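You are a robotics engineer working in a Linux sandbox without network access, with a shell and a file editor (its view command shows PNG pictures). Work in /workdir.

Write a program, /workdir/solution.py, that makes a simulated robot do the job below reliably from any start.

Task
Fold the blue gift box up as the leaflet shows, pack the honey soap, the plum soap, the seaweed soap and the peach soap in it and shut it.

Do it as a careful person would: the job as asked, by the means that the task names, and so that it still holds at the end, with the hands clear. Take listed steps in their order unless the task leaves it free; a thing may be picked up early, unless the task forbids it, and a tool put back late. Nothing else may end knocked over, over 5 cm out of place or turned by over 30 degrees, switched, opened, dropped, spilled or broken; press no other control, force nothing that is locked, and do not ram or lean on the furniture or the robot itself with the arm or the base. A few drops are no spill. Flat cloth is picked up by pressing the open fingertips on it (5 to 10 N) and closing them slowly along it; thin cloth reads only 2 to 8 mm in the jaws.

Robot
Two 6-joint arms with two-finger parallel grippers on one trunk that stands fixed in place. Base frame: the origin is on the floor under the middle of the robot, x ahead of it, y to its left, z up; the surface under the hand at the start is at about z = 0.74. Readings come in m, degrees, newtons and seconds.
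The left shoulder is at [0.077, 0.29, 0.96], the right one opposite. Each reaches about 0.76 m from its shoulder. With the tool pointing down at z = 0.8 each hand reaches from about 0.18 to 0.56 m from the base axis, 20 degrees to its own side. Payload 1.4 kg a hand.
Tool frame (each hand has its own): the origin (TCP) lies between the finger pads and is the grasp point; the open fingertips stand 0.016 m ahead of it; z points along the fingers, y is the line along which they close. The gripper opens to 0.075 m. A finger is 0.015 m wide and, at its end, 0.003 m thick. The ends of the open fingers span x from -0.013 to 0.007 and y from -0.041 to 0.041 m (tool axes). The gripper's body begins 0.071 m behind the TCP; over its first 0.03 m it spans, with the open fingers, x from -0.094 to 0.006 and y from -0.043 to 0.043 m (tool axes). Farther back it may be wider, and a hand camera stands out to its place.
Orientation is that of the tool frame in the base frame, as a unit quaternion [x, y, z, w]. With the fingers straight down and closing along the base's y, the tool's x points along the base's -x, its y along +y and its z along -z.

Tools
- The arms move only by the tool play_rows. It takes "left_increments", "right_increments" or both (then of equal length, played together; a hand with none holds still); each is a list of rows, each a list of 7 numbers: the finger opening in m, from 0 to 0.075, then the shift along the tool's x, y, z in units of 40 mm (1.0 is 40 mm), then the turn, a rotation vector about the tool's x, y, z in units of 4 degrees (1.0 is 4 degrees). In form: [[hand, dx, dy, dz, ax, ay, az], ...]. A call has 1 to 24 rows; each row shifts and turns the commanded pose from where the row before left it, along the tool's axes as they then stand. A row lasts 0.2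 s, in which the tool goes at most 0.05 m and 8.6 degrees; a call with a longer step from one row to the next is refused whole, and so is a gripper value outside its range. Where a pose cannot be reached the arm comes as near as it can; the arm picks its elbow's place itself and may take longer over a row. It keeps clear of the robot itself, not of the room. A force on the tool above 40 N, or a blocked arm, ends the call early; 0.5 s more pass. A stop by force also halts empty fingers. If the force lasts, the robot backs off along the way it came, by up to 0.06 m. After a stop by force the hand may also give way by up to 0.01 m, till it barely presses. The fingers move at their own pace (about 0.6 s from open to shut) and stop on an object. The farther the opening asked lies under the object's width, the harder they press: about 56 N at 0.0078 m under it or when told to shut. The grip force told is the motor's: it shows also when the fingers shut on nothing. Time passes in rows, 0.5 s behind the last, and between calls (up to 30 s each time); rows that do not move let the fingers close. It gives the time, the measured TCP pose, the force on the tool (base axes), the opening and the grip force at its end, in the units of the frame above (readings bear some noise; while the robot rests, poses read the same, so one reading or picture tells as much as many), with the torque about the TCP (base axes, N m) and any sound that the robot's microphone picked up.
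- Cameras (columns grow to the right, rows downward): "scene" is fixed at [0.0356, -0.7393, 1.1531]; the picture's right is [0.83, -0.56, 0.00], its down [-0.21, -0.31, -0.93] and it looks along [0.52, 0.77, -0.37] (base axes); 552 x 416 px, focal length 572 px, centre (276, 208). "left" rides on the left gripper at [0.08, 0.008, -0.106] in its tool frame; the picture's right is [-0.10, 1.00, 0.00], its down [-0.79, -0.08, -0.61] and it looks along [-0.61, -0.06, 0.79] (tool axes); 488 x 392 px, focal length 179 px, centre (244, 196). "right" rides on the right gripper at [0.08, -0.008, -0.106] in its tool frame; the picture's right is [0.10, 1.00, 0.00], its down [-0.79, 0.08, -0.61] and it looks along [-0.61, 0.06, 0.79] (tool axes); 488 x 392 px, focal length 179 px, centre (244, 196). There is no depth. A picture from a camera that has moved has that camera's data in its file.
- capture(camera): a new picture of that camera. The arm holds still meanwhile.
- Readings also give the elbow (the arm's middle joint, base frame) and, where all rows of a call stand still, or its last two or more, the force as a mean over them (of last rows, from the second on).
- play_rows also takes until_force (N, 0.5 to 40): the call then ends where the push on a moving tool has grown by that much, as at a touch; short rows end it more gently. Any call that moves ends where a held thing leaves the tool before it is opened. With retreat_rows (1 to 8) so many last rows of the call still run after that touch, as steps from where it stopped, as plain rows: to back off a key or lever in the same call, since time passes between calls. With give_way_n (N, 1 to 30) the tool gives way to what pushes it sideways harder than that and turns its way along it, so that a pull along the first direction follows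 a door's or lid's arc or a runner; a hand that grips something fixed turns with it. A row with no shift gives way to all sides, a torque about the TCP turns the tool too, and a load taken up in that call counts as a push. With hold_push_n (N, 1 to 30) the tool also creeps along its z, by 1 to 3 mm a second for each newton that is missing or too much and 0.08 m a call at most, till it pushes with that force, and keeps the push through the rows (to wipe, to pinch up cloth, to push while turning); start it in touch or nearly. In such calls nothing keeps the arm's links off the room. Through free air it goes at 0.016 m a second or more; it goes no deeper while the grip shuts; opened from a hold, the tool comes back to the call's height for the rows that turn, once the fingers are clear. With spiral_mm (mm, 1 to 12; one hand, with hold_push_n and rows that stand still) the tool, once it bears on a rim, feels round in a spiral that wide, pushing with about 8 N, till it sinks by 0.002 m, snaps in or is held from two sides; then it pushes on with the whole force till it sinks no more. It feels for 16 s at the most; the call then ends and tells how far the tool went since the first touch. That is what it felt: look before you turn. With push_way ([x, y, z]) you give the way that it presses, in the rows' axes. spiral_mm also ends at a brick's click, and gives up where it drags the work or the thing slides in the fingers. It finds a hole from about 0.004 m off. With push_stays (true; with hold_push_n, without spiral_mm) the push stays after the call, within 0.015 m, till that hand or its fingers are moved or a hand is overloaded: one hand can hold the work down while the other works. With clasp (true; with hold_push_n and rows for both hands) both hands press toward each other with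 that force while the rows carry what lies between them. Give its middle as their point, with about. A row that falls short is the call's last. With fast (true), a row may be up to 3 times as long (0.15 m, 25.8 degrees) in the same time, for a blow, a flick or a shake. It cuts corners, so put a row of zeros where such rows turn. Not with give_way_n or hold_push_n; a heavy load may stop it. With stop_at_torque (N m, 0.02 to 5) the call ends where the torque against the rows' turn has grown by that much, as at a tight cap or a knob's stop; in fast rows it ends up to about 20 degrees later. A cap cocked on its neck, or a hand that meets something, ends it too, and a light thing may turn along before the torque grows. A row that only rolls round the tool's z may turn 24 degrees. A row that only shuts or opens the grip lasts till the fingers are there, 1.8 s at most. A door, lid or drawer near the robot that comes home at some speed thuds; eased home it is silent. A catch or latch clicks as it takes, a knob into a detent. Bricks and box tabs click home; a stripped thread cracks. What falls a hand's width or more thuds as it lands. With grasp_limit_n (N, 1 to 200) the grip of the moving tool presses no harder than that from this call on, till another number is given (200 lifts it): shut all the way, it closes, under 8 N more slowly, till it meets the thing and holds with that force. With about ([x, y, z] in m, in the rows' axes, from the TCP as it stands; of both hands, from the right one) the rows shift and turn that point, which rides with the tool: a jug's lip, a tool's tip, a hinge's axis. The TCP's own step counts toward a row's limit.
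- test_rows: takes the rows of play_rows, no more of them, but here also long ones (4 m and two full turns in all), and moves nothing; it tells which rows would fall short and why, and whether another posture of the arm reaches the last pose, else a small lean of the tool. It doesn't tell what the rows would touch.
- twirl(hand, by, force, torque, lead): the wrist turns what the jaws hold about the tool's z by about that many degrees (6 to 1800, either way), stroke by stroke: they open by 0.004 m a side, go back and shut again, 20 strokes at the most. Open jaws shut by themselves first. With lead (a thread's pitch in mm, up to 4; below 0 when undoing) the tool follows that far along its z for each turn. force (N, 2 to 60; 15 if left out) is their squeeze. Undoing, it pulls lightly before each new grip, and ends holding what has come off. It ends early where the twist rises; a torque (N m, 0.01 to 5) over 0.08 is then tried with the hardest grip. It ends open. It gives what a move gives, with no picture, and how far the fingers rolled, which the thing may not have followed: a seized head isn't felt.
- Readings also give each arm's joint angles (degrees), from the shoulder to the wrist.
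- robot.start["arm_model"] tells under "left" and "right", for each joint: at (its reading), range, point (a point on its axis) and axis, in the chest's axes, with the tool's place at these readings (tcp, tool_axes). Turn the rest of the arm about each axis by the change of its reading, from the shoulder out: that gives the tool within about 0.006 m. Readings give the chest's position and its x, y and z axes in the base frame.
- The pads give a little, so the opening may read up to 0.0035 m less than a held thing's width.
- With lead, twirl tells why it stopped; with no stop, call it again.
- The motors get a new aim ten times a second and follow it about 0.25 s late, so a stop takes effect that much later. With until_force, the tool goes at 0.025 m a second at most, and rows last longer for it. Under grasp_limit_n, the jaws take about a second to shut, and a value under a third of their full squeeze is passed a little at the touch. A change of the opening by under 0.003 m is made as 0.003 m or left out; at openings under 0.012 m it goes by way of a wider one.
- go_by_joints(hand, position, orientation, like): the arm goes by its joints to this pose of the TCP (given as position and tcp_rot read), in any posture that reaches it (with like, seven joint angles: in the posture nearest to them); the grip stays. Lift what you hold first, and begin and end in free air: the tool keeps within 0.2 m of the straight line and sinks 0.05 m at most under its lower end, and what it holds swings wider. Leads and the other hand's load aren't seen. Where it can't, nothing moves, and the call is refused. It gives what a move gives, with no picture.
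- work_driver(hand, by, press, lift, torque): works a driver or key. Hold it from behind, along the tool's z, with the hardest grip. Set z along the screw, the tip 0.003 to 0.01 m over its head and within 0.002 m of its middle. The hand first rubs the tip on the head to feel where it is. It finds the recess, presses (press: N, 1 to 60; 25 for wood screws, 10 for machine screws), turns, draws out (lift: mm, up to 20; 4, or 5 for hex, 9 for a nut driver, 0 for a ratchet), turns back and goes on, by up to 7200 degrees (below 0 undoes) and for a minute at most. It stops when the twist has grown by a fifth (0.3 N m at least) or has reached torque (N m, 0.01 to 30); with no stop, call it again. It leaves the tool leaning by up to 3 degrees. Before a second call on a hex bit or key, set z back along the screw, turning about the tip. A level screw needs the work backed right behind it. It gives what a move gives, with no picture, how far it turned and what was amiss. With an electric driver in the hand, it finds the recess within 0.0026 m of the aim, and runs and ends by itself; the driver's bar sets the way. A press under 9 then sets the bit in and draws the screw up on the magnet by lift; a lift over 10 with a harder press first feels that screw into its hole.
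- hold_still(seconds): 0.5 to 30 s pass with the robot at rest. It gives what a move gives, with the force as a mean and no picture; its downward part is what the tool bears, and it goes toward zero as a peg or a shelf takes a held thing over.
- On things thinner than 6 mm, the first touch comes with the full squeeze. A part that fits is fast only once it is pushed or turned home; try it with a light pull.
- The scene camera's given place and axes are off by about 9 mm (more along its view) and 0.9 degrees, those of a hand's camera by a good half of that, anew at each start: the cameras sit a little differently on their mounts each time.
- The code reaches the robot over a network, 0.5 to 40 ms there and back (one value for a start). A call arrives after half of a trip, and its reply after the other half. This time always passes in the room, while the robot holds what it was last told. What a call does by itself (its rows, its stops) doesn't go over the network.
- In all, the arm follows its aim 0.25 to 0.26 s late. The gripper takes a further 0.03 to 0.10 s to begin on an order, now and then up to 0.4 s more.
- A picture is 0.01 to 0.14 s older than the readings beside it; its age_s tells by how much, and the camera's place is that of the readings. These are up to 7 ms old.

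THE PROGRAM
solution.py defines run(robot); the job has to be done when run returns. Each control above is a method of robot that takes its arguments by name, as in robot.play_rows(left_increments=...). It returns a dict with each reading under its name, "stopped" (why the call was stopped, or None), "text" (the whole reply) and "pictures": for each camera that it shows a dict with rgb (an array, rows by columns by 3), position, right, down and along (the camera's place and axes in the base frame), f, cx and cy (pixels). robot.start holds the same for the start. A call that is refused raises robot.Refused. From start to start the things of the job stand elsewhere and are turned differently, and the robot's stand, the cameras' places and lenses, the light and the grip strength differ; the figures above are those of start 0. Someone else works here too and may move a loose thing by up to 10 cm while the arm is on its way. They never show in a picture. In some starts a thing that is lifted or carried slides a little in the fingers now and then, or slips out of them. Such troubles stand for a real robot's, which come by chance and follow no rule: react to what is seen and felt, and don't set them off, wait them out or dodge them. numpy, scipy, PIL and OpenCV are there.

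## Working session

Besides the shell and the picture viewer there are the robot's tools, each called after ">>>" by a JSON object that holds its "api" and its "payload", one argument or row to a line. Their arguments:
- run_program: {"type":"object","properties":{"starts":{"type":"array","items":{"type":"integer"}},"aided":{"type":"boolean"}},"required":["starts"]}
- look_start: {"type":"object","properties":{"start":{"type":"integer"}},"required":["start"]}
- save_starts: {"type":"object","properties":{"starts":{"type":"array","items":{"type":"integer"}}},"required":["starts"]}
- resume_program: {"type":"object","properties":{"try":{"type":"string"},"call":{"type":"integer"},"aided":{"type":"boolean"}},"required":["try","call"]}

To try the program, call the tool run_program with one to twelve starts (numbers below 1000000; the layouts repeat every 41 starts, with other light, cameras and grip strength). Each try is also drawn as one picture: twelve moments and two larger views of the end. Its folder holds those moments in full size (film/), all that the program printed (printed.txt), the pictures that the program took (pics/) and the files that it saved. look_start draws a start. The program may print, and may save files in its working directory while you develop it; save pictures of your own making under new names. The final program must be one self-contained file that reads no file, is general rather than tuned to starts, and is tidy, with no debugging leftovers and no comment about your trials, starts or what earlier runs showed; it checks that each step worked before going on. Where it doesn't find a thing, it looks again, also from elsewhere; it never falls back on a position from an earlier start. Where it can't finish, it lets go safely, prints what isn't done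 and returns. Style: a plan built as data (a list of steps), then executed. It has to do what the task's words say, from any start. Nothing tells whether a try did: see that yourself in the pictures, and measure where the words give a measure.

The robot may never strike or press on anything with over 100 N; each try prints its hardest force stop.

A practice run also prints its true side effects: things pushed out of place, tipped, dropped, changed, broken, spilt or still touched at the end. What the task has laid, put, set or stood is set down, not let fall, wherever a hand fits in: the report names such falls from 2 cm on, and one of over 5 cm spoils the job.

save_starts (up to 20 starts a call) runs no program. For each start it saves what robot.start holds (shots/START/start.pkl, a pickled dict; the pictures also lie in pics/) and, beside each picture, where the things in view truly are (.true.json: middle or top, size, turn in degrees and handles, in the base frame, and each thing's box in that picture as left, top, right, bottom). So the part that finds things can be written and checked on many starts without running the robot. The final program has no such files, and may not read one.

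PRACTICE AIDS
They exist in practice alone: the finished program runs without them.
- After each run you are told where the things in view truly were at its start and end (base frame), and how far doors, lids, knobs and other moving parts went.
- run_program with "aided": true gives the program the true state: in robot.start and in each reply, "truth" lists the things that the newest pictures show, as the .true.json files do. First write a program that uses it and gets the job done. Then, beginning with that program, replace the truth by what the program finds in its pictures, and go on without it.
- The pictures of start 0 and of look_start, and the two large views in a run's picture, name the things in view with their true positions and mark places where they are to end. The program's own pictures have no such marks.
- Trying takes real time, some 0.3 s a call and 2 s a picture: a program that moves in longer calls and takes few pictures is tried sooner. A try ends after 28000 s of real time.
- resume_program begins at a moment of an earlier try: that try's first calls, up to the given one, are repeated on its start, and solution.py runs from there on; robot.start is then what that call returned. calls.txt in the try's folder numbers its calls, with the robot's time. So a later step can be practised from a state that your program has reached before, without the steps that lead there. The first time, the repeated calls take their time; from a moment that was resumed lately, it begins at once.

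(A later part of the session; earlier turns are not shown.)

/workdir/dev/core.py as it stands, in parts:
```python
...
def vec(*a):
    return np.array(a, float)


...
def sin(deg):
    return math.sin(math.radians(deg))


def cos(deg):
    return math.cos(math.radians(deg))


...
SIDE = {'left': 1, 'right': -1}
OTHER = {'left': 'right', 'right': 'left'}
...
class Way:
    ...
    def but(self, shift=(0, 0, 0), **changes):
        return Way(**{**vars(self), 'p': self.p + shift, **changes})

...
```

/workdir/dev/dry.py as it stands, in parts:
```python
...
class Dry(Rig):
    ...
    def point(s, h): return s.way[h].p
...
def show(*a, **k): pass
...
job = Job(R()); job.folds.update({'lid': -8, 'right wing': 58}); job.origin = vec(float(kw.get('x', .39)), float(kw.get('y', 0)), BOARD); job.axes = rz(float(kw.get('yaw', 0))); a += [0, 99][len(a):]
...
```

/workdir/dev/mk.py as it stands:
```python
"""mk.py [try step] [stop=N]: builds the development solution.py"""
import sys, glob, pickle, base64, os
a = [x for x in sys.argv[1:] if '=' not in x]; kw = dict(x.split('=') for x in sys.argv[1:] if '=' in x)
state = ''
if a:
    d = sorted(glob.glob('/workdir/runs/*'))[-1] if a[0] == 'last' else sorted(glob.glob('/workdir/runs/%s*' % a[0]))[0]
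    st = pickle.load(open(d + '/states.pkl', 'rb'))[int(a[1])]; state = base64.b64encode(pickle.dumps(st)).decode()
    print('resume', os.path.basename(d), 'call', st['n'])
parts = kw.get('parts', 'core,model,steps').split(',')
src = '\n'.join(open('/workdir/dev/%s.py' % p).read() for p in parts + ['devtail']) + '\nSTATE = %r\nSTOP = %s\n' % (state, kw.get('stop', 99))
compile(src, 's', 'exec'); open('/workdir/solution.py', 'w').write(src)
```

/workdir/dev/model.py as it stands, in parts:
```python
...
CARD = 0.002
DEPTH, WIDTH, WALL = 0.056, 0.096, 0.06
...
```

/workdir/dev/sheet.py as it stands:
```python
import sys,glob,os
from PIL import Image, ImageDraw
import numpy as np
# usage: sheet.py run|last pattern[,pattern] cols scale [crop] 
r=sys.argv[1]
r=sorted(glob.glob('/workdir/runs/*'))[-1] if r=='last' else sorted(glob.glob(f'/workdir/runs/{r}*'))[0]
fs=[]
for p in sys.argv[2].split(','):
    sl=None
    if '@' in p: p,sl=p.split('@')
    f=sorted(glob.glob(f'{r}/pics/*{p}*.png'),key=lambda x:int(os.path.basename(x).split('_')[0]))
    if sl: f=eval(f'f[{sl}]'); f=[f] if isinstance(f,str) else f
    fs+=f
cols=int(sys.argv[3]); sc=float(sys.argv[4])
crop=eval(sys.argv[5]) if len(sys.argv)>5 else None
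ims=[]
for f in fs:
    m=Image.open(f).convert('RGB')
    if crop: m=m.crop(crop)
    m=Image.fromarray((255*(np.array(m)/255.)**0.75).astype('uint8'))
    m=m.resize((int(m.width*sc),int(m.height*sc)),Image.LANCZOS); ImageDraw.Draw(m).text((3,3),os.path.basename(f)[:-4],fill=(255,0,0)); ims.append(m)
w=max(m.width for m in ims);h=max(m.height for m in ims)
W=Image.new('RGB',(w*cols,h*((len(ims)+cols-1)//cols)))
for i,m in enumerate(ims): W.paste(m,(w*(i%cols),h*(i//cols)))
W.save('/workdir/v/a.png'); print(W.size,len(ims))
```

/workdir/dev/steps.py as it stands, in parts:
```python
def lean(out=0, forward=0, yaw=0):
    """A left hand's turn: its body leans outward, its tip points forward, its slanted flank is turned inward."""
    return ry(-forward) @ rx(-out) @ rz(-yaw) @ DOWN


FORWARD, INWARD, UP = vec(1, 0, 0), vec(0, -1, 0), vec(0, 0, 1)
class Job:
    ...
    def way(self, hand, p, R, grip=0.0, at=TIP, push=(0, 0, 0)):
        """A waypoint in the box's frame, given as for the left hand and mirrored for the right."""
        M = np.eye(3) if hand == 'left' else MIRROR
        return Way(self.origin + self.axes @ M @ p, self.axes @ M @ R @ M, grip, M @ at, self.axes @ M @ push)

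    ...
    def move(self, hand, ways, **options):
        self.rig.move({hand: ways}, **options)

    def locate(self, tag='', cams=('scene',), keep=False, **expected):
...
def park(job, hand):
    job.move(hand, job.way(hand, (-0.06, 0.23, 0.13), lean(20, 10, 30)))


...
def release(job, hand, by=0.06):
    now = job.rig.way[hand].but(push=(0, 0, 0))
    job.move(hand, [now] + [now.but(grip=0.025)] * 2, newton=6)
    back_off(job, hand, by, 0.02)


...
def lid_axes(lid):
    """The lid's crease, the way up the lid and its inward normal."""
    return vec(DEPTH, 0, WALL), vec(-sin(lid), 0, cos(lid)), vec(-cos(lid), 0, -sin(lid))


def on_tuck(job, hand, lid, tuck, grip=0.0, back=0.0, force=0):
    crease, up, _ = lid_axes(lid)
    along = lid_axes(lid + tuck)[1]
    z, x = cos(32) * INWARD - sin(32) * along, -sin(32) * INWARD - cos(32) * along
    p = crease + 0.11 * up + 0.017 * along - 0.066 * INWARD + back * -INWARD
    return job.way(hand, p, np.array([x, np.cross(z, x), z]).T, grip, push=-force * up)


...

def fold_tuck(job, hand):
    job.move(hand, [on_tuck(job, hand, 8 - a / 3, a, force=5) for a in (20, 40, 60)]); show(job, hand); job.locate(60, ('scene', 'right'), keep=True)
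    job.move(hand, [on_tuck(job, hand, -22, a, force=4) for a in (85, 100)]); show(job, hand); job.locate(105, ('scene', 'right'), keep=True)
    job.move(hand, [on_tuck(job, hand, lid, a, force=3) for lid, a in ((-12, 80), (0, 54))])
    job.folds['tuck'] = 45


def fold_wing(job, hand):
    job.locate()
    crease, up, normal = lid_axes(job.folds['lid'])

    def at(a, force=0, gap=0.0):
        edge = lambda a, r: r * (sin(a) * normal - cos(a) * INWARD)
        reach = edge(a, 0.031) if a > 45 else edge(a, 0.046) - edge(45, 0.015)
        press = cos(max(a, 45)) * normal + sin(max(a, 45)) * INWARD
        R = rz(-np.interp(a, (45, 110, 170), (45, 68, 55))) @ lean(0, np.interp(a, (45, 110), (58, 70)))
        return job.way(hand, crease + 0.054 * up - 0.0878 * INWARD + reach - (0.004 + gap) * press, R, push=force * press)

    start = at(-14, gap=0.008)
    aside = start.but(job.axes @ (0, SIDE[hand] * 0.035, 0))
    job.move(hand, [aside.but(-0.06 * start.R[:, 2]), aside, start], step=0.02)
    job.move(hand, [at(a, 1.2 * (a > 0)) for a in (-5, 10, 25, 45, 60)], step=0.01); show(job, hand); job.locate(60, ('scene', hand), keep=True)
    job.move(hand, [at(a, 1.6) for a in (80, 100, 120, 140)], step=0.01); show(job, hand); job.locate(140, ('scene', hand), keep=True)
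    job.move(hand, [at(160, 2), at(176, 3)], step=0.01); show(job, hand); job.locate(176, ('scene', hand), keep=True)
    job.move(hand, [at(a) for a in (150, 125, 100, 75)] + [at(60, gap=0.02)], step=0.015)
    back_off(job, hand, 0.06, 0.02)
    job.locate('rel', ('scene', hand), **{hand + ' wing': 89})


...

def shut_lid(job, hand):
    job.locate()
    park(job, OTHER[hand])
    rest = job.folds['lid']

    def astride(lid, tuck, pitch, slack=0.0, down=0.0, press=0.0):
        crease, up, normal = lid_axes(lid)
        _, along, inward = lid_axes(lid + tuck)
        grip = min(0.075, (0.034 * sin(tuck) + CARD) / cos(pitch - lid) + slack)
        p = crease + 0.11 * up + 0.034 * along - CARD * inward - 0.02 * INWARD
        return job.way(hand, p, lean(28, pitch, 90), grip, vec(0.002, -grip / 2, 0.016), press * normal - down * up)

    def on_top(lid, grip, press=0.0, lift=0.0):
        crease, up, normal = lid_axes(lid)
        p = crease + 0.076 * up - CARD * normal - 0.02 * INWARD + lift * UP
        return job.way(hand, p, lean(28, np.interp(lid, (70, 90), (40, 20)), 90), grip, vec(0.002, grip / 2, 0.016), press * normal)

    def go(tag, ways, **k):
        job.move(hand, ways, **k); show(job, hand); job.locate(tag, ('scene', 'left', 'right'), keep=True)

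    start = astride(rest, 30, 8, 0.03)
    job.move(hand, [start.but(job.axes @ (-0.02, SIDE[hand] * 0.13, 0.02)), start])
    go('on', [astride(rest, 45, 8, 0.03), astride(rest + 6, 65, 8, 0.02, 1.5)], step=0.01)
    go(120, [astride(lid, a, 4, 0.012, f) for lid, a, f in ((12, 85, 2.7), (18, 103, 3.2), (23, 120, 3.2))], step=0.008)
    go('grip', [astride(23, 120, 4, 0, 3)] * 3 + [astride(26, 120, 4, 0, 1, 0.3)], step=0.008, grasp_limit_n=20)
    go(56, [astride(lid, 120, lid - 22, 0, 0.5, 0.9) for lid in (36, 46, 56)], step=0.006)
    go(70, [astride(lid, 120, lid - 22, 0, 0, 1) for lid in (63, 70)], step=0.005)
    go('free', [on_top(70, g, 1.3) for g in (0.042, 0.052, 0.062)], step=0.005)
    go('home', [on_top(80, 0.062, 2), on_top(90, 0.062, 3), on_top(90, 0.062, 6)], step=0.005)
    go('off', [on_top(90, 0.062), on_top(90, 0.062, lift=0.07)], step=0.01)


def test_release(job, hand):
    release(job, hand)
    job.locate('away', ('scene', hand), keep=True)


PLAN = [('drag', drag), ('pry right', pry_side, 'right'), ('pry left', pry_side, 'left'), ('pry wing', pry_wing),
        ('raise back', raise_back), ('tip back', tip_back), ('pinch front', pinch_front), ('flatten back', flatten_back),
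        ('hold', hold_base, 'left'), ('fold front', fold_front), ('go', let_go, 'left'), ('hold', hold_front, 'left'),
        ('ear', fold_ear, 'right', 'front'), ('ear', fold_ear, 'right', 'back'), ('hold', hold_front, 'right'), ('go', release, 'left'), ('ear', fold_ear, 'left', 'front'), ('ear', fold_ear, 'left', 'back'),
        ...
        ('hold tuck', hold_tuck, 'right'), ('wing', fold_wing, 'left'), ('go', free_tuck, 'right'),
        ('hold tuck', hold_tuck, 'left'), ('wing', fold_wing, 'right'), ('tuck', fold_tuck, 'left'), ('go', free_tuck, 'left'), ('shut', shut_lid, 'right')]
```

>>> {"api": "resume_program", "payload": {
  "try": "069_start23",
  "call": 451,
  "aided": true
}}

```text
start 23: the program ran to its end; ended at 636 s after 35 calls; force stops 0; side effects: gift box flap is still touched; picture: runs/070_start23/film.png
truly, at the start (base frame, m): blue gift box middle [0.444, -0.01, 0.75], turned -90.0 degrees; honey soap middle [0.576, 0.369, 0.758], turned -109.0 degrees; blue gift box inside top [0.448, -0.01, 0.751], turned -90.0 degrees; plum soap middle [0.37, -0.324, 0.758], turned -51.0 degrees; seaweed soap middle [0.493, 0.327, 0.758], turned 129.0 degrees; peach soap middle [0.5, -0.272, 0.758], turned 41.0 degrees; blue gift box right front ear middle [0.36, -0.128, 0.75], turned to -0.0 degrees (shut 90.0, open 0.0); blue gift box front wall middle [0.358, -0.01, 0.75], turned to 0.0 degrees (shut 90.0, open 0.0); blue gift box right outer wall middle [0.444, -0.136, 0.75], turned to 0.0 degrees (shut 90.0, open 0.0); blue gift box right wall top middle [0.444, -0.168, 0.75], turned to -0.0 degrees (shut 90.0, open 0.0); blue gift box left front ear middle [0.36, 0.108, 0.75], turned to -0.0 degrees (shut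 90.0, open 0.0); blue gift box right inner wall middle [0.444, -0.2, 0.75], turned to -0.0 degrees (shut 90.0, open 0.0); blue gift box left outer wall middle [0.444, 0.116, 0.75], turned to 0.0 degrees (shut 90.0, open 0.0); blue gift box right back ear middle [0.528, -0.128, 0.75], turned to 0.0 degrees (shut 90.0, open 0.0); blue gift box back wall middle [0.53, -0.01, 0.75], turned to -0.0 degrees (shut 90.0, open 0.0); gift box work board middle [0.528, -0.01, 0.744], turned -90.0 degrees
truly, at the end (base frame, m): blue gift box middle [0.431, -0.012, 0.75], turned -88.0 degrees; honey soap middle [0.426, 0.04, 0.76], turned -177.0 degrees; blue gift box inside top [0.435, -0.012, 0.751], turned -88.0 degrees; plum soap middle [0.429, -0.038, 0.76], turned 1.0 degrees; seaweed soap middle [0.427, 0.001, 0.76], turned 0.0 degrees; peach soap middle [0.426, -0.076, 0.76], turned -180.0 degrees; blue gift box tuck flap middle [0.369, -0.014, 0.87], turned to 39.4 degrees (shut 90.0, open 0.0); blue gift box lid middle [0.441, -0.012, 0.841], turned to 54.1 degrees (shut 90.0, open 0.0); blue gift box front wall middle [0.375, -0.013, 0.78], turned to 90.9 degrees (shut 90.0, open 0.0); blue gift box right lid wing middle [0.429, -0.1, 0.824], turned to 89.4 degrees (shut 90.0, open 0.0); blue gift box right wall top middle [0.434, -0.106, 0.81], turned to 91.5 degrees (shut 90.0, open 0.0); blue gift box right inner wall middle [0.434, -0.103, 0.78], turned to 87.8 degrees (shut 90.0, open 0.0); blue gift box right outer wall middle [0.434, -0.108, 0.78], turned to 89.6 degrees (shut 90.0, open 0.0); blue gift box left lid wing middle [0.424, 0.076, 0.824], turned to 88.6 degrees (shut 90.0, open 0.0); blue gift box left wall top middle [0.428, 0.082, 0.81], turned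 to 89.4 degrees (shut 90.0, open 0.0); blue gift box back wall middle [0.486, -0.01, 0.78], turned to 91.1 degrees (shut 90.0, open 0.0)
truly, parts that move: blue gift box right front ear turns from 90 (shut) to 0 (open) degrees: -0 at the start, -0 to 89.5 on the way, 89.5 at the end; blue gift box front wall turns from 90 (shut) to 0 (open) degrees: 0 at the start, 0 to 91.3 on the way, 90.9 at the end; blue gift box right outer wall turns from 90 (shut) to 0 (open) degrees: 0 at the start, 0 to 89.6 on the way, 89.6 at the end; blue gift box right wall top turns from 90 (shut) to 0 (open) degrees: -0 at the start, -0 to 91.5 on the way, 91.5 at the end; blue gift box left front ear turns from 90 (shut) to 0 (open) degrees: -0 at the start, -0 to -0 on the way, -0 at the end; blue gift box right inner wall turns from 90 (shut) to 0 (open) degrees: -0 at the start, -0 to 87.8 on the way, 87.8 at the end; blue gift box left outer wall turns from 90 (shut) to 0 (open) degrees: 0 at the start, 0 to 89.6 on the way, 89.6 at the end; blue gift box right back ear turns from 90 (shut) to 0 (open) degrees: 0 at the start, 0 to 0 on the way, 0 at the end
```

```bash
cd /workdir && dev/lg
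```

```text
STEP 41 shut #451
  #452  llw=89 l=2 rlw=89 tf=44 [0.403, -0.013, 0.75] -95.0 
 t622  r [  9. -20. 181.] err [ 5. -1. -0.] F [-0.2  0.  -1.3] g52.5
  #458 on llw=89 l=13 rlw=89 tf=55 [0.403, -0.013, 0.75] -95.0 
 t624  r [ -9. -20. 135.] err [-4. -2.  5.] F [ 2.5  1.3 -5.6] g45.9
  #462 120 llw=89 l=43 rlw=89 tf=74 [0.42, -0.012, 0.75] -91.0 
 t626  r [-13. -20. 132.] err [-1. -2. -2.] F [ 0.5  0.2 -0.8] g34.0
  #466 grip llw=89 l=51 rlw=89 tf=63 [0.431, -0.012, 0.75] -88.0 
 t628  r [-40. -20.  88.] err [-1. -2. -4.] F [-0.5 -0.2  0.5] g34.0
  #470 56 llw=89 l=72 rlw=89 tf=57 [0.431, -0.012, 0.75] -88.0 
 t630  r [-43. -20.  64.] err [-2. -2. -2.] F [ 0.7  0.3 -1.1] g34.0
  #474 70 llw=89 l=81 rlw=89 tf=56 [0.431, -0.012, 0.75] -88.0 
 t632  r [-15. -20.  88.] err [-2. -2. -5.] F [-1.2 -0.3  0.4] g62.2
  #478 free llw=89 l=80 rlw=89 tf=56 [0.431, -0.012, 0.75] -88.0 
 t634  r [-20. -20.  62.] err [-1. -3.  4.] F [  3.4   2.3 -11. ] g62.2
  #482 home llw=89 l=88 rlw=89 tf=35 [0.431, -0.012, 0.75] -88.0 
 t636  r [-20. -20. 132.] err [ 1. -2. -3.] F [-1.5 -0.5  1.9] g62.2
  #486 off llw=89 l=54 rlw=89 tf=39 [0.431, -0.012, 0.75] -88.0 
```

```bash
cd /workdir && python3 dev/sheet.py last "right@0:3,left@0:3" 3 1.6 "(94,40,394,290)"
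```

```text
(1440, 800) 6
```

View /workdir/v/a.png

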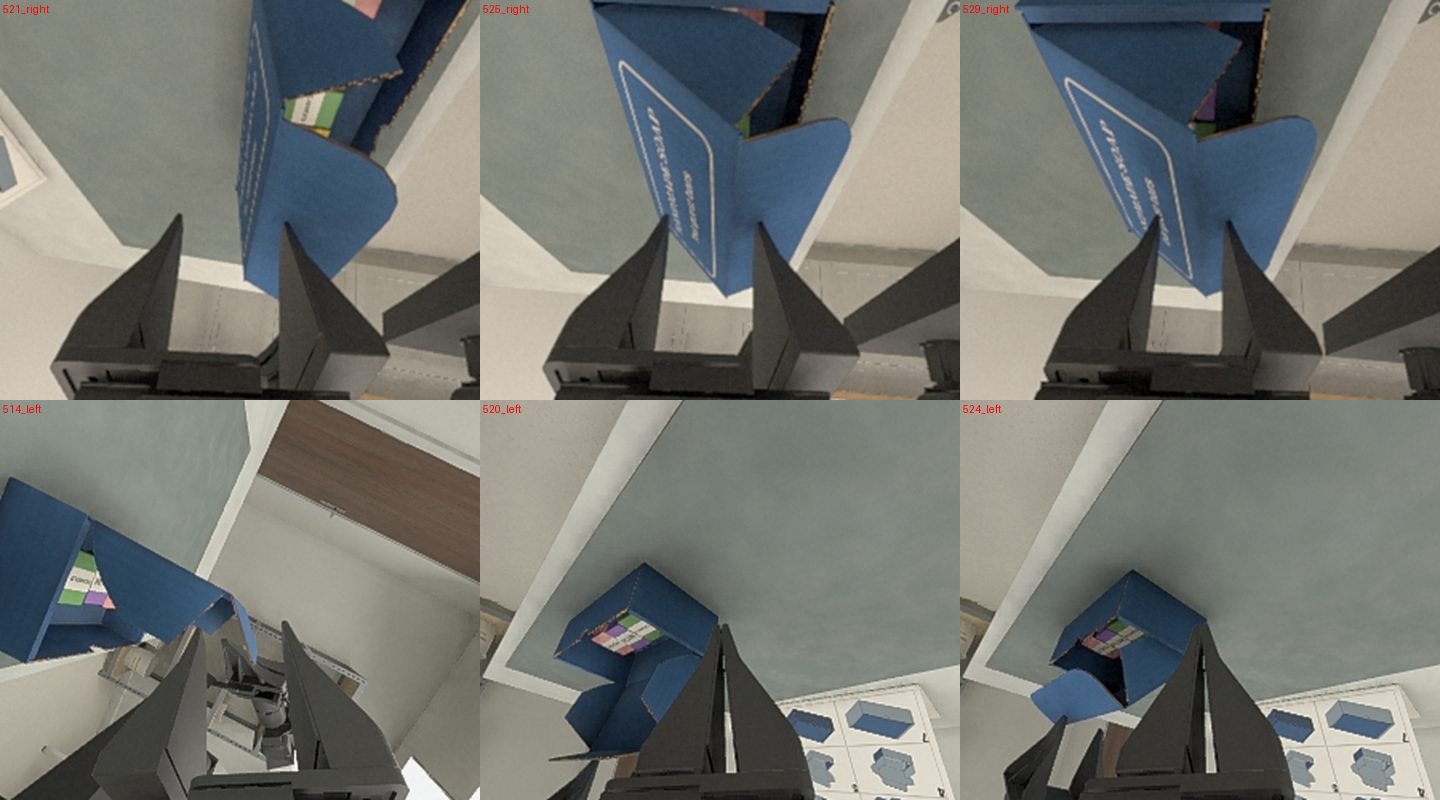

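```bash
cd /workdir && python3 - <<'E'
s=open('dev/steps.py').read()
a=s.index('def fold_tuck('); b=s.index('def fold_wing(')
s=s[:a]+'''def fold_tuck(job, hand):
    job.move(hand, [on_tuck(job, hand, 8 - 0.45 * a, a, force=2) for a in (20, 40, 60, 80)]); show(job, hand); job.locate(80, ('scene', 'right'), keep=True)
    job.move(hand, [on_tuck(job, hand, lid, a) for lid, a in ((-37, 100), (-45, 120))]); show(job, hand); job.locate(120, ('scene', 'right'), keep=True)
    job.move(hand, [on_tuck(job, hand, lid, a) for lid, a in ((-35, 95), (-20, 70), (-10, 62))]); job.locate('back', ('scene', 'right'), keep=True)
    release(job, OTHER[hand])
    job.move(hand, on_tuck(job, hand, 10, 62, force=4))
    job.folds['tuck'] = 62


'''+s[b:]
a=s.index('def shut_lid('); b=s.index('def test_release(')
s=s[:a]+'''def shut_lid(job, hand):
    other = OTHER[hand]
    job.locate()
    park(job, other)
    rest = job.folds['lid']

    def astride(lid, tuck, slack=0.0):
        crease, up, normal = lid_axes(lid)
        _, along, inward = lid_axes(lid + tuck)
        pitch = np.interp(lid, (20, 70), (3, 42))
        grip = min(0.075, (0.038 * sin(tuck) + CARD) / cos(pitch - lid) + slack)
        p = crease + 0.11 * up + 0.038 * along - CARD * inward + np.interp(lid, (0, 40), (0.02, 0.045)) * INWARD
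        push = max(0, tuck - 62) / 22 * inward + np.interp(lid, (5, 15), (0, 1.2)) * normal
        return job.way(hand, p, lean(28, pitch, 90), grip, vec(0.002, -grip / 2, 0.016), push)

    def on_top(lid, grip, press=0.0, lift=0.0):
        crease, up, normal = lid_axes(lid)
        p = crease + 0.076 * up - CARD * normal + 0.045 * INWARD + lift * UP
        return job.way(hand, p, lean(28, np.interp(lid, (70, 90), (42, 25)), 90), grip, vec(0.002, grip / 2, 0.016), press * normal)

    def stop(gap=0.0, back=0.0, force=0):
        R = lean(52, 0, 90)
        return job.way(other, vec(DEPTH + 0.009 + gap, 0.078, 0.02) - back * R[:, 2], R, push=-force * FORWARD)

    def go(tag, ways, **k):
        job.rig.move(ways, **k)
        for h in ways: show(job, h)
        job.locate(tag, ('scene', 'left', 'right'), keep=True)

    start = astride(rest, 35, 0.03)
    job.move(hand, [start.but(job.axes @ (-0.02, SIDE[hand] * 0.16, 0.02)), start])
    go('on', {hand: [astride(rest, 60, 0.03), astride(rest + 3, 80, 0.02), astride(10, 105, 0.004)]}, step=0.01)
    go(40, {hand: [astride(lid, 108) for lid in (20, 30, 40)]}, step=0.008)
    job.folds.update(lid=40, tuck=108)
    go('stop', {other: [stop(0.015, 0.1), stop(0.015, 0.05), stop(0.015), stop(force=0.5)]}, step=0.015)
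    go(57, {hand: [astride(50, 116), astride(57, 120)], other: [stop(force=1.2), stop(force=1.8)]}, step=0.006)
    go(70, {hand: [astride(64, 120), astride(70, 118)]}, step=0.005)
    job.folds.update(lid=70, tuck=105)
    go('free', {hand: [on_top(70, g, 1.3) for g in (0.046, 0.054, 0.062)], other: stop()}, step=0.005)
    go('home', {hand: [on_top(80, 0.062, 2), on_top(90, 0.062, 3), on_top(90, 0.062, 5)]}, step=0.005)
    go('off', {hand: [on_top(90, 0.062), on_top(90, 0.062, lift=0.08)], other: [stop(0.012), stop(0.012, 0.08)]}, step=0.01)
    job.rig.robot.T and job.rig.robot.hold_still(seconds=10); job.locate('later')


'''+s[b:]
s=s.replace("('tuck', fold_tuck, 'left'),","('hold', hold_front, 'right'), ('tuck', fold_tuck, 'left'),")
open('dev/steps.py','w').write(s)
E
python3 dev/dry.py 39 42; python3 dev/mk.py 069 39
```

```text
39 hold
40 tuck
41 go
42 shut
    go 477 {'l low cam': 13}
    go 477 {'l low cam': 13}
    go 477 {'l low cam': 13}
    go 477 {'l low cam': 13}
resume 069_start23 call 441
```

```bash
cd /workdir && sed -i 's/R = lean(52, 0, 90)$/R = lean(50, 0, 90)/; s/0.009 + gap, 0.078, 0.02)/0.009 + gap, 0.078, 0.03)/' dev/steps.py && python3 dev/dry.py 42 42; python3 dev/mk.py 069 39
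```

```text
42 shut
resume 069_start23 call 441
```

>>> {"api": "resume_program", "payload": {
  "try": "069_start23",
  "call": 441,
  "aided": true
}}

```text
start 23: the program ran to its end; ended at 653 s after 54 calls; force stops 0; side effects: gift box lid is still touched; gift box flap is still touched; picture: runs/071_start23/film.png
truly, at the start (base frame, m): blue gift box middle [0.444, -0.01, 0.75], turned -90.0 degrees; honey soap middle [0.576, 0.369, 0.758], turned -109.0 degrees; blue gift box inside top [0.448, -0.01, 0.751], turned -90.0 degrees; plum soap middle [0.37, -0.324, 0.758], turned -51.0 degrees; seaweed soap middle [0.493, 0.327, 0.758], turned 129.0 degrees; peach soap middle [0.5, -0.272, 0.758], turned 41.0 degrees; blue gift box right front ear middle [0.36, -0.128, 0.75], turned to -0.0 degrees (shut 90.0, open 0.0); blue gift box front wall middle [0.358, -0.01, 0.75], turned to 0.0 degrees (shut 90.0, open 0.0); blue gift box right outer wall middle [0.444, -0.136, 0.75], turned to 0.0 degrees (shut 90.0, open 0.0); blue gift box right wall top middle [0.444, -0.168, 0.75], turned to -0.0 degrees (shut 90.0, open 0.0); blue gift box left front ear middle [0.36, 0.108, 0.75], turned to -0.0 degrees (shut 90.0, open 0.0); blue gift box right inner wall middle [0.444, -0.2, 0.75], turned to -0.0 degrees (shut 90.0, open 0.0); blue gift box left outer wall middle [0.444, 0.116, 0.75], turned to 0.0 degrees (shut 90.0, open 0.0); blue gift box right back ear middle [0.528, -0.128, 0.75], turned to 0.0 degrees (shut 90.0, open 0.0); blue gift box back wall middle [0.53, -0.01, 0.75], turned to -0.0 degrees (shut 90.0, open 0.0); gift box work board middle [0.528, -0.01, 0.744], turned -90.0 degrees
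truly, at the end (base frame, m): blue gift box middle [0.384, -0.008, 0.75], turned -91.0 degrees; honey soap middle [0.386, 0.044, 0.76], turned -180.0 degrees; blue gift box inside top [0.388, -0.008, 0.751], turned -91.0 degrees; plum soap middle [0.388, -0.034, 0.76], turned 0.0 degrees; seaweed soap middle [0.386, 0.004, 0.76], turned -1.0 degrees; peach soap middle [0.385, -0.073, 0.76], turned 179.0 degrees; blue gift box lid middle [0.41, -0.008, 0.857], turned to 29.9 degrees (shut 90.0, open 0.0); blue gift box left lid wing middle [0.392, 0.08, 0.847], turned to 88.6 degrees (shut 90.0, open 0.0); blue gift box tuck flap middle [0.358, -0.007, 0.892], turned to 85.5 degrees (shut 90.0, open 0.0); blue gift box left wall top middle [0.386, 0.086, 0.81], turned to 89.3 degrees (shut 90.0, open 0.0); blue gift box left inner wall middle [0.385, 0.083, 0.781], turned to 90.0 degrees (shut 90.0, open 0.0); blue gift box left outer wall middle [0.386, 0.088, 0.78], turned to 89.6 degrees (shut 90.0, open 0.0); blue gift box back wall middle [0.439, -0.009, 0.78], turned to 91.3 degrees (shut 90.0, open 0.0); blue gift box front wall middle [0.328, -0.007, 0.78], turned to 89.6 degrees (shut 90.0, open 0.0); gift box work board middle [0.528, -0.011, 0.744], turned -90.0 degrees; blue gift box right lid wing middle [0.388, -0.096, 0.847], turned to 89.4 degrees (shut 90.0, open 0.0)
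truly, parts that move: blue gift box right front ear turns from 90 (shut) to 0 (open) degrees: -0 at the start, -0 to 89.5 on the way, 89.5 at the end; blue gift box front wall turns from 90 (shut) to 0 (open) degrees: 0 at the start, 0 to 89.6 on the way, 89.6 at the end; blue gift box right outer wall turns from 90 (shut) to 0 (open) degrees: 0 at the start, 0 to 89.6 on the way, 89.6 at the end; blue gift box right wall top turns from 90 (shut) to 0 (open) degrees: -0 at the start, -0 to 91.5 on the way, 91.5 at the end; blue gift box left front ear turns from 90 (shut) to 0 (open) degrees: -0 at the start, -0 to 89.5 on the way, 89.5 at the end; blue gift box right inner wall turns from 90 (shut) to 0 (open) degrees: -0 at the start, -0 to 87.8 on the way, 87.8 at the end; blue gift box left outer wall turns from 90 (shut) to 0 (open) degrees: 0 at the start, 0 to 89.8 on the way, 89.6 at the end; blue gift box right back ear turns from 90 (shut) to 0 (open) degrees: 0 at the start, 0 to 89.5 on the way, 89.5 at the end
```

```bash
cd /workdir && dev/lg | sed -E 's/(llw|rlw)=(88|89|90) //g'
```

```text
STEP 39 hold #441
  #442  l=10 tf=4 [0.406, -0.014, 0.75] -94.0 
 t616  r [-56. -54.  44.] err [ 1. -1. -1.] F [ 0.1  0.3 -8. ] g1.5
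STEP 40 tuck #445
 t618  l [ 94.  66. 168.] err [-8. -1. -4.] F [ 2.3 -2.2 -2.8] g1.5
  #448 80 l=-14 tf=72 [0.409, -0.014, 0.75] -94.0 
 t619  l [117.  66. 142.] err [-10.  -8.  10.] F [ 5.1 -2.4 -2.2] g1.5
  #451 120 l=-13 tf=99 [0.422, -0.02, 0.75] -97.0 
  #454 back tf=53 [0.42, -0.019, 0.752] -96.0 2
STEP 41 go #457
  #460 free l=2 tf=50 [0.414, -0.012, 0.75] -93.0 
STEP 42 shut #460
  #461  l=2 tf=50 [0.414, -0.012, 0.75] -93.0 
 t636  r [  2.  26. 154.] err [-2. -5.  1.] F [ 0.9  1.1 -3.1] g43.7
  #467 on l=19 tf=112 [0.414, -0.012, 0.75] -93.0 
 t639  r [-37.  45. 113.] err [  9. -12.  -2.] F [-0.4  1.7 -1.6] g40.3
  #471 40 l=34 tf=129 [0.414, -0.012, 0.75] -93.0 
 t643  l [65. 78. 30.] err [ 2. -1. -1.] F [-1.2  1.   1. ] g0.7
  #475 stop l=33 tf=130 [0.412, -0.012, 0.75] -92.0 
 t646  r [-40.  45.  82.] err [17. -4. 10.] F [-0.3  0.9 -1.6] g38.5
 t646  l [65. 78. 30.] err [-7.  1. -3.] F [-0.9 -0.2  0.1] g0.7
  #479 57 l=35 tf=140 [0.407, -0.011, 0.75] -91.0 
 t648  r [-44.  45.  60.] err [18. -2. 16.] F [ 0.4  1.1 -2.6] g38.5
  #483 70 l=46 tf=140 [0.407, -0.011, 0.75] -91.0 
 t649  r [-15.  45.  88.] err [ 9. -2. 11.] F [-1.7  0.6 -2.2] g62.5
 t649  l [65. 78. 30.] err [-3.  1. -2.] F [0.2 0.  0.2] g0.7
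  #487 free l=51 tf=81 [0.404, -0.009, 0.75] -90.0 
 t651  r [-20.  45.  62.] err [26.  4. 31.] F [-1.   2.  -9.6] g63.3
  #491 home l=40 tf=97 [0.4, -0.006, 0.75] -92.0 
   NOTE 492 stopped in row 5 (right hand): the held thing left the tool; the commanded pose is now the measured one
FAILED Trouble('a move ended early: stopped in row 5 (right hand): the held thing left the tool; the commanded pose is now the measured one')
[('shut_lid', "go('off', {hand: [on_top(90, 0.062), on_top(90, 0.062, lift=0.08)], ot"), ('go', 'job.rig.move(ways, **k)')]
  #495 end l=30 tf=86 [0.384, -0.008, 0.75] -91.0 
```

```bash
cd /workdir && python3 - <<'E'
s=open('dev/steps.py').read()
a=s.index('def fold_tuck('); b=s.index('def fold_wing(')
s=s[:a]+'''def fold_tuck(job, hand):
    job.move(hand, [on_tuck(job, hand, lid, a, force=5) for lid, a in ((2, 20), (-4, 40), (-10, 60), (-14, 80), (-15, 98))]); show(job, hand); job.locate(98, ('scene', 'right'), keep=True)
    job.move(hand, [on_tuck(job, hand, lid, a, force=3) for lid, a in ((-8, 75), (4, 50))])
    job.folds['tuck'] = 47


'''+s[b:]
a=s.index('def shut_lid('); b=s.index('def test_release(')
s=s[:a]+'''def follow(job, hand, ways, most=0.015, **options):
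    """Goes from waypoint to waypoint and makes up for what the soft arm trails."""
    lead = vec(0, 0, 0)
    for way in ways:
        job.move(hand, way.but(lead), **options)
        lead += 0.8 * (way.p - job.rig.point(hand))
        lead *= min(1, most / np.linalg.norm(lead))


def shut_lid(job, hand):
    job.locate()
    park(job, OTHER[hand])
    rest = job.folds['lid']

    def astride(lid, tuck, grip, down=0.0, press=0.0):
        crease, up, normal = lid_axes(lid)
        _, along, inward = lid_axes(lid + tuck)
        p = crease + 0.11 * up + 0.037 * along - CARD * inward - 0.015 * INWARD
        return job.way(hand, p, lean(28, max(2, lid - 26), 90), grip, vec(0.002, -grip / 2, 0.016), press * normal - down * up)

    def on_top(lid, grip, press=0.0, lift=0.0):
        crease, up, normal = lid_axes(lid)
        p = crease + 0.078 * up - CARD * normal - 0.015 * INWARD + lift * UP
        return job.way(hand, p, lean(28, np.interp(lid, (70, 90), (44, 25)), 90), grip, vec(0.002, grip / 2, 0.016), press * normal)

    def go(tag, ways, f=follow, **k):
        f(job, hand, ways, **k); show(job, hand); job.locate(tag, ('scene', 'left', 'right'), keep=True)

    start = astride(rest, 30, 0.06)
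    job.move(hand, [start.but(job.axes @ (-0.02, SIDE[hand] * 0.13, 0.02)), start])
    go('on', [astride(rest, 55, 0.06, 0.5), astride(rest + 2, 78, 0.06, 2), astride(8, 100, 0.06, 2.8)], step=0.01)
    go(26, [astride(17, 112, 0.06, 2.8, 0.8), astride(26, 118, 0.06, 2.8, 0.8)], step=0.008)
    go('grip', [astride(26, 118, g, 2.8, 0.8) for g in (0.048, 0.042, 0.038, 0.038)] + [astride(28, 118, 0.038, 0.5, 1)], Job.move, grasp_limit_n=25)
    go(56, [astride(lid, 118, 0.038, 0.3, 1) for lid in (38, 48, 56)], step=0.006)
    go(70, [astride(lid, 118, 0.038, 0.3, 1) for lid in (63, 70)], step=0.005)
    job.folds.update(lid=70, tuck=105)
    go('free', [on_top(70, g, 1.3) for g in (0.044, 0.052, 0.06)], Job.move, step=0.005)
    go('home', [on_top(80, 0.06, 2), on_top(90, 0.06, 3), on_top(90, 0.06, 5)], Job.move, step=0.005)
    go('off', [on_top(90, 0.06), on_top(90, 0.06, lift=0.08)], Job.move, step=0.01)
    job.rig.robot.T and job.rig.robot.hold_still(seconds=10); job.locate('later')


'''+s[b:]
s=s.replace("('hold', hold_front, 'right'), ('tuck', fold_tuck, 'left'),","('tuck', fold_tuck, 'left'),")
s=s.replace("lead *= min(1, most / np.linalg.norm(lead))","lead *= most / max(most, np.linalg.norm(lead))")
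open('dev/steps.py','w').write(s)
E
python3 dev/dry.py 39 42; python3 dev/mk.py 069 39
```

```text
39 tuck
    fold_tuck 416 {'l J4': 1}
    fold_tuck 417 {'l J4': 8}
40 go
41 shut
    go 475 {'r palm/tuck': 0}
    follow 453 {'r palm/tuck': 2}
    follow 453 {'r palm/tuck': 5}
resume 069_start23 call 441
```

>>> {"api": "resume_program", "payload": {
  "try": "069_start23",
  "call": 441,
  "aided": true
}}

```text
start 23: the program ran to its end; ended at 639 s after 48 calls; force stops 0; side effects: gift box lid is still touched; picture: runs/072_start23/film.png
truly, at the start (base frame, m): blue gift box middle [0.444, -0.01, 0.75], turned -90.0 degrees; honey soap middle [0.576, 0.369, 0.758], turned -109.0 degrees; blue gift box inside top [0.448, -0.01, 0.751], turned -90.0 degrees; plum soap middle [0.37, -0.324, 0.758], turned -51.0 degrees; seaweed soap middle [0.493, 0.327, 0.758], turned 129.0 degrees; peach soap middle [0.5, -0.272, 0.758], turned 41.0 degrees; blue gift box right front ear middle [0.36, -0.128, 0.75], turned to -0.0 degrees (shut 90.0, open 0.0); blue gift box front wall middle [0.358, -0.01, 0.75], turned to 0.0 degrees (shut 90.0, open 0.0); blue gift box right outer wall middle [0.444, -0.136, 0.75], turned to 0.0 degrees (shut 90.0, open 0.0); blue gift box right wall top middle [0.444, -0.168, 0.75], turned to -0.0 degrees (shut 90.0, open 0.0); blue gift box left front ear middle [0.36, 0.108, 0.75], turned to -0.0 degrees (shut 90.0, open 0.0); blue gift box right inner wall middle [0.444, -0.2, 0.75], turned to -0.0 degrees (shut 90.0, open 0.0); blue gift box left outer wall middle [0.444, 0.116, 0.75], turned to 0.0 degrees (shut 90.0, open 0.0); blue gift box right back ear middle [0.528, -0.128, 0.75], turned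 to 0.0 degrees (shut 90.0, open 0.0); blue gift box back wall middle [0.53, -0.01, 0.75], turned to -0.0 degrees (shut 90.0, open 0.0); gift box work board middle [0.528, -0.01, 0.744], turned -90.0 degrees
truly, at the end (base frame, m): blue gift box middle [0.358, -0.013, 0.75], turned -98.0 degrees; honey soap middle [0.374, 0.036, 0.76], turned 174.0 degrees; blue gift box inside top [0.362, -0.014, 0.751], turned -98.0 degrees; plum soap middle [0.369, -0.041, 0.76], turned -7.0 degrees; seaweed soap middle [0.371, -0.003, 0.76], turned -8.0 degrees; peach soap middle [0.362, -0.079, 0.76], turned 173.0 degrees; blue gift box lid middle [0.386, -0.017, 0.858], turned to 27.3 degrees (shut 90.0, open 0.0); blue gift box tuck flap middle [0.335, -0.01, 0.896], turned to 82.7 degrees (shut 90.0, open 0.0); blue gift box right lid wing middle [0.353, -0.101, 0.849], turned to 89.4 degrees (shut 90.0, open 0.0); blue gift box right wall top middle [0.345, -0.106, 0.81], turned to 91.5 degrees (shut 90.0, open 0.0); blue gift box front wall middle [0.302, -0.005, 0.78], turned to 89.5 degrees (shut 90.0, open 0.0); blue gift box back wall middle [0.413, -0.021, 0.78], turned to 91.3 degrees (shut 90.0, open 0.0); blue gift box right inner wall middle [0.345, -0.103, 0.78], turned to 87.8 degrees (shut 90.0, open 0.0); blue gift box right outer wall middle [0.344, -0.108, 0.78], turned to 89.6 degrees (shut 90.0, open 0.0); blue gift box left lid wing middle [0.378, 0.073, 0.849], turned to 88.5 degrees (shut 90.0, open 0.0); blue gift box left wall top middle [0.371, 0.08, 0.81], turned to 89.4 degrees (shut 90.0, open 0.0)
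truly, parts that move: blue gift box right front ear turns from 90 (shut) to 0 (open) degrees: -0 at the start, -0 to 89.5 on the way, 89.5 at the end; blue gift box front wall turns from 90 (shut) to 0 (open) degrees: 0 at the start, 0 to 89.5 on the way, 89.5 at the end; blue gift box right outer wall turns from 90 (shut) to 0 (open) degrees: 0 at the start, 0 to 89.6 on the way, 89.6 at the end; blue gift box right wall top turns from 90 (shut) to 0 (open) degrees: -0 at the start, -0 to 91.5 on the way, 91.5 at the end; blue gift box left front ear turns from 90 (shut) to 0 (open) degrees: -0 at the start, -0 to -0 on the way, -0 at the end; blue gift box right inner wall turns from 90 (shut) to 0 (open) degrees: -0 at the start, -0 to 87.8 on the way, 87.8 at the end; blue gift box left outer wall turns from 90 (shut) to 0 (open) degrees: 0 at the start, 0 to 89.6 on the way, 89.6 at the end; blue gift box right back ear turns from 90 (shut) to 0 (open) degrees: 0 at the start, 0 to 0 on the way, 0 at the end
```

```bash
cd /workdir && dev/lg | sed -E 's/(llw|rlw)=(88|89|90) //g'
```

```text
STEP 39 tuck #441
 t610  l [ 68.  66. 168.] err [ -9.  -2. -13.] F [ 1.7 -1.6 -4.2] g1.5
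  #444 98 l=-4 tf=91 [0.404, -0.013, 0.75] -95.0 
STEP 40 go #445
  #448 free l=2 tf=44 [0.403, -0.012, 0.75] -94.0 
STEP 41 shut #448
  #449  l=2 tf=44 [0.403, -0.012, 0.75] -94.0 
 t623  r [  3. -14. 160.] err [-0. -2.  2.] F [ 0.9  0.8 -4.1] g59.6
  #457 on l=18 tf=98 [0.403, -0.012, 0.75] -94.0 
 t625  r [ -9. -13. 130.] err [-6. -3.  1.] F [ 1.6  0.8 -4.1] g59.6
  #462 26 l=26 tf=123 [0.403, -0.012, 0.75] -94.0 
 t627  r [-18. -15. 128.] err [ 3. -2. -4.] F [-0.9  0.1  0.6] g37.7
  #466 grip l=10 tf=140 [0.386, -0.011, 0.75] -96.0 
 t630  r [-47. -14.  83.] err [11. -0.  6.] F [-1.9  0.4 -1. ] g37.7
  #472 56 l=39 tf=140 [0.386, -0.011, 0.75] -96.0 
 t633  r [-51. -16.  53.] err [14.  3. 16.] F [-1.1  0.7 -3. ] g38.1
  #477 70 l=52 tf=140 [0.385, -0.011, 0.75] -96.0 
 t634  r [-17. -15.  89.] err [8. 1. 9.] F [-3.2 -0.5 -0.6] g60.3
  #481 free l=50 tf=83 [0.385, -0.011, 0.75] -96.0 
 t636  r [-22. -15.  62.] err [26.  2. 30.] F [ -0.4   2.6 -10.4] g61.1
  #485 home l=39 tf=94 [0.385, -0.011, 0.75] -96.0 
   NOTE 486 stopped in row 7 (right hand): the held thing left the tool; the commanded pose is now the measured one
FAILED Trouble('a move ended early: stopped in row 7 (right hand): the held thing left the tool; the commanded pose is now the measured one')
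[('shut_lid', "go('off', [on_top(90, 0.06), on_top(90, 0.06, lift=0.08)], Job.move, s"), ('go', "f(job, hand, ways, **k); show(job, hand); job.locate(tag, ('scene', 'l")]
  #489 end l=27 tf=83 [0.358, -0.013, 0.75] -98.0 
```

```bash
cd /workdir && python3 - <<'E'
s=open('dev/steps.py').read()
a=s.index("    start = astride(rest, 30, 0.06)"); b=s.index("    job.folds.update(lid=70, tuck=105)")
s=s[:a]+'''    start = astride(rest, 30, 0.05)
    job.move(hand, [start.but(job.axes @ (-0.02, SIDE[hand] * 0.13, 0.02)), start], grasp_limit_n=200)
    go('on', [astride(*a) for a in ((rest, 55, 0.05, 0.5), (rest + 2, 78, 0.05, 2), (8, 100, 0.05, 2.8), (17, 110, 0.046, 2.8, 0.6), (25, 114, 0.042, 2.8, 0.8),
                                    (28, 115, 0.038, 2.8, 0.9))], step=0.01)
    go(40, [astride(lid, 115, 0.038, down, 1) for lid, down in ((33, 2), (40, 1.2))], step=0.006)
    go(56, [astride(lid, 115, 0.038, 0.8, 1) for lid in (48, 56)], step=0.006)
    go(70, [astride(lid, 115, 0.038, 0.6, 1) for lid in (63, 70)], step=0.005)
'''+s[b:]
s=s.replace("0.037 * along - CARD * inward - 0.015","0.036 * along - CARD * inward - 0.015").replace("max(2, lid - 26)","max(2, lid - 28)")
open('dev/steps.py','w').write(s)
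E
python3 dev/mk.py 072 41
```

```text
resume 072_start23 call 448
```

>>> {"api": "resume_program", "payload": {
  "try": "072_start23",
  "call": 448,
  "aided": true
}}

```text
start 23: the program ran to its end; ended at 639 s after 39 calls; force stops 0; side effects: none; picture: runs/073_start23/film.png
truly, at the start (base frame, m): blue gift box middle [0.444, -0.01, 0.75], turned -90.0 degrees; honey soap middle [0.576, 0.369, 0.758], turned -109.0 degrees; blue gift box inside top [0.448, -0.01, 0.751], turned -90.0 degrees; plum soap middle [0.37, -0.324, 0.758], turned -51.0 degrees; seaweed soap middle [0.493, 0.327, 0.758], turned 129.0 degrees; peach soap middle [0.5, -0.272, 0.758], turned 41.0 degrees; blue gift box right front ear middle [0.36, -0.128, 0.75], turned to -0.0 degrees (shut 90.0, open 0.0); blue gift box front wall middle [0.358, -0.01, 0.75], turned to 0.0 degrees (shut 90.0, open 0.0); blue gift box right outer wall middle [0.444, -0.136, 0.75], turned to 0.0 degrees (shut 90.0, open 0.0); blue gift box right wall top middle [0.444, -0.168, 0.75], turned to -0.0 degrees (shut 90.0, open 0.0); blue gift box left front ear middle [0.36, 0.108, 0.75], turned to -0.0 degrees (shut 90.0, open 0.0); blue gift box right inner wall middle [0.444, -0.2, 0.75], turned to -0.0 degrees (shut 90.0, open 0.0); blue gift box left outer wall middle [0.444, 0.116, 0.75], turned to 0.0 degrees (shut 90.0, open 0.0); blue gift box right back ear middle [0.528, -0.128, 0.75], turned to 0.0 degrees (shut 90.0, open 0.0); blue gift box back wall middle [0.53, -0.01, 0.75], turned to -0.0 degrees (shut 90.0, open 0.0); gift box work board middle [0.528, -0.01, 0.744], turned -90.0 degrees
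truly, at the end (base frame, m): blue gift box middle [0.376, -0.012, 0.75], turned -96.0 degrees; honey soap middle [0.385, 0.039, 0.76], turned 176.0 degrees; blue gift box inside top [0.38, -0.013, 0.751], turned -96.0 degrees; plum soap middle [0.382, -0.039, 0.76], turned -5.0 degrees; seaweed soap middle [0.382, 0.0, 0.76], turned -6.0 degrees; peach soap middle [0.375, -0.077, 0.76], turned 175.0 degrees; blue gift box tuck flap middle [0.346, -0.009, 0.883], turned to 90.7 degrees (shut 90.0, open 0.0); blue gift box lid middle [0.399, -0.014, 0.855], turned to 34.1 degrees (shut 90.0, open 0.0); blue gift box right lid wing middle [0.371, -0.1, 0.843], turned to 89.4 degrees (shut 90.0, open 0.0); blue gift box right wall top middle [0.367, -0.105, 0.81], turned to 91.5 degrees (shut 90.0, open 0.0); blue gift box front wall middle [0.32, -0.006, 0.78], turned to 89.5 degrees (shut 90.0, open 0.0); blue gift box right inner wall middle [0.367, -0.102, 0.78], turned to 87.8 degrees (shut 90.0, open 0.0); blue gift box back wall middle [0.431, -0.018, 0.78], turned to 91.3 degrees (shut 90.0, open 0.0); blue gift box right outer wall middle [0.366, -0.108, 0.78], turned to 89.6 degrees (shut 90.0, open 0.0); blue gift box left lid wing middle [0.389, 0.075, 0.843], turned to 88.5 degrees (shut 90.0, open 0.0); blue gift box left wall top middle [0.386, 0.081, 0.81], turned to 89.4 degrees (shut 90.0, open 0.0)
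truly, parts that move: blue gift box right front ear turns from 90 (shut) to 0 (open) degrees: -0 at the start, -0 to 89.5 on the way, 89.5 at the end; blue gift box front wall turns from 90 (shut) to 0 (open) degrees: 0 at the start, 0 to 89.6 on the way, 89.5 at the end; blue gift box right outer wall turns from 90 (shut) to 0 (open) degrees: 0 at the start, 0 to 89.6 on the way, 89.6 at the end; blue gift box right wall top turns from 90 (shut) to 0 (open) degrees: -0 at the start, -0 to 91.5 on the way, 91.5 at the end; blue gift box left front ear turns from 90 (shut) to 0 (open) degrees: -0 at the start, -0 to 89.5 on the way, 89.5 at the end; blue gift box right inner wall turns from 90 (shut) to 0 (open) degrees: -0 at the start, -0 to 87.8 on the way, 87.8 at the end; blue gift box left outer wall turns from 90 (shut) to 0 (open) degrees: 0 at the start, 0 to 89.6 on the way, 89.6 at the end; blue gift box right back ear turns from 90 (shut) to 0 (open) degrees: 0 at the start, 0 to 0 on the way, 0 at the end
```

```bash
cd /workdir && dev/lg | sed -E 's/(llw|rlw)=(88|89|90) //g'
```

```text
STEP 41 shut #448
  #449  l=2 tf=44 [0.403, -0.012, 0.75] -94.0 
 t626  r [-22. -12. 134.] err [11. -4. -3.] F [-1.   0.4 -1.5] g37.4
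  #460 on l=18 tf=131 [0.401, -0.012, 0.75] -94.0 
 t628  r [-39. -15. 111.] err [12. -0.  2.] F [-1.7 -0.  -0.5] g37.4
  #465 40 l=35 tf=131 [0.401, -0.012, 0.75] -94.0 
 t630  r [-47. -15.  84.] err [8. 1. 3.] F [-1.5 -0.5 -0.1] g37.4
  #470 56 l=53 tf=130 [0.401, -0.012, 0.75] -94.0 
 t633  r [-49. -16.  58.] err [6. 1. 5.] F [-0.6 -0.1 -1.1] g37.4
  #475 70 l=69 tf=129 [0.401, -0.012, 0.75] -94.0 
 t635  r [-17. -15.  89.] err [11.  2. 12.] F [-5.5 -1.1 -0.1] g60.7
  #479 free l=53 tf=87 [0.4, -0.011, 0.75] -95.0 
 t637  r [-22. -15.  62.] err [36.  3. 41.] F [ -0.4   3.6 -12.4] g61.8
  #483 home l=58 tf=85 [0.403, -0.009, 0.758] -96.0 9
   NOTE 484 stopped in row 7 (right hand): the held thing left the tool; the commanded pose is now the measured one
FAILED Trouble('a move ended early: stopped in row 7 (right hand): the held thing left the tool; the commanded pose is now the measured one')
[('shut_lid', "go('off', [on_top(90, 0.06), on_top(90, 0.06, lift=0.08)], Job.move, s"), ('go', "f(job, hand, ways, **k); show(job, hand); job.locate(tag, ('scene', 'l")]
  #487 end l=34 tf=91 [0.376, -0.012, 0.75] -96.0 
```

```bash
cd /workdir && python3 - <<'E'
s=open('dev/steps.py').read()
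a=s.index("    go('free', [on_top(70, g, 1.3)"); b=s.index("    job.rig.robot.T and job.rig.robot.hold_still")
s=s[:a]+'''    go('free', [on_top(71, pitch, g, 2) for pitch, g in ((32, 0.038), (22, 0.042), (12, 0.05), (8, 0.06))], Job.move, step=0.005, turn=4)
    go('home', [on_top(80, 8, 0.06, 2), on_top(90, 14, 0.06, 3), on_top(90, 14, 0.06, 5)], Job.move, step=0.005)
    go('off', [on_top(90, 14, 0.06), on_top(90, 14, 0.06, lift=0.08)], Job.move, step=0.01)
'''+s[b:]
s=s.replace("def on_top(lid, grip, press=0.0, lift=0.0):","def on_top(lid, pitch, grip, press=0.0, lift=0.0):").replace("lean(28, np.interp(lid, (70, 90), (44, 25)), 90)","lean(28, pitch, 90)").replace("p = crease + 0.078 * up - CARD * normal - 0.015","p = crease + 0.076 * up - CARD * normal - 0.015")
open('dev/steps.py','w').write(s)
E
python3 dev/mk.py 072 41
```

```text
resume 072_start23 call 448
```

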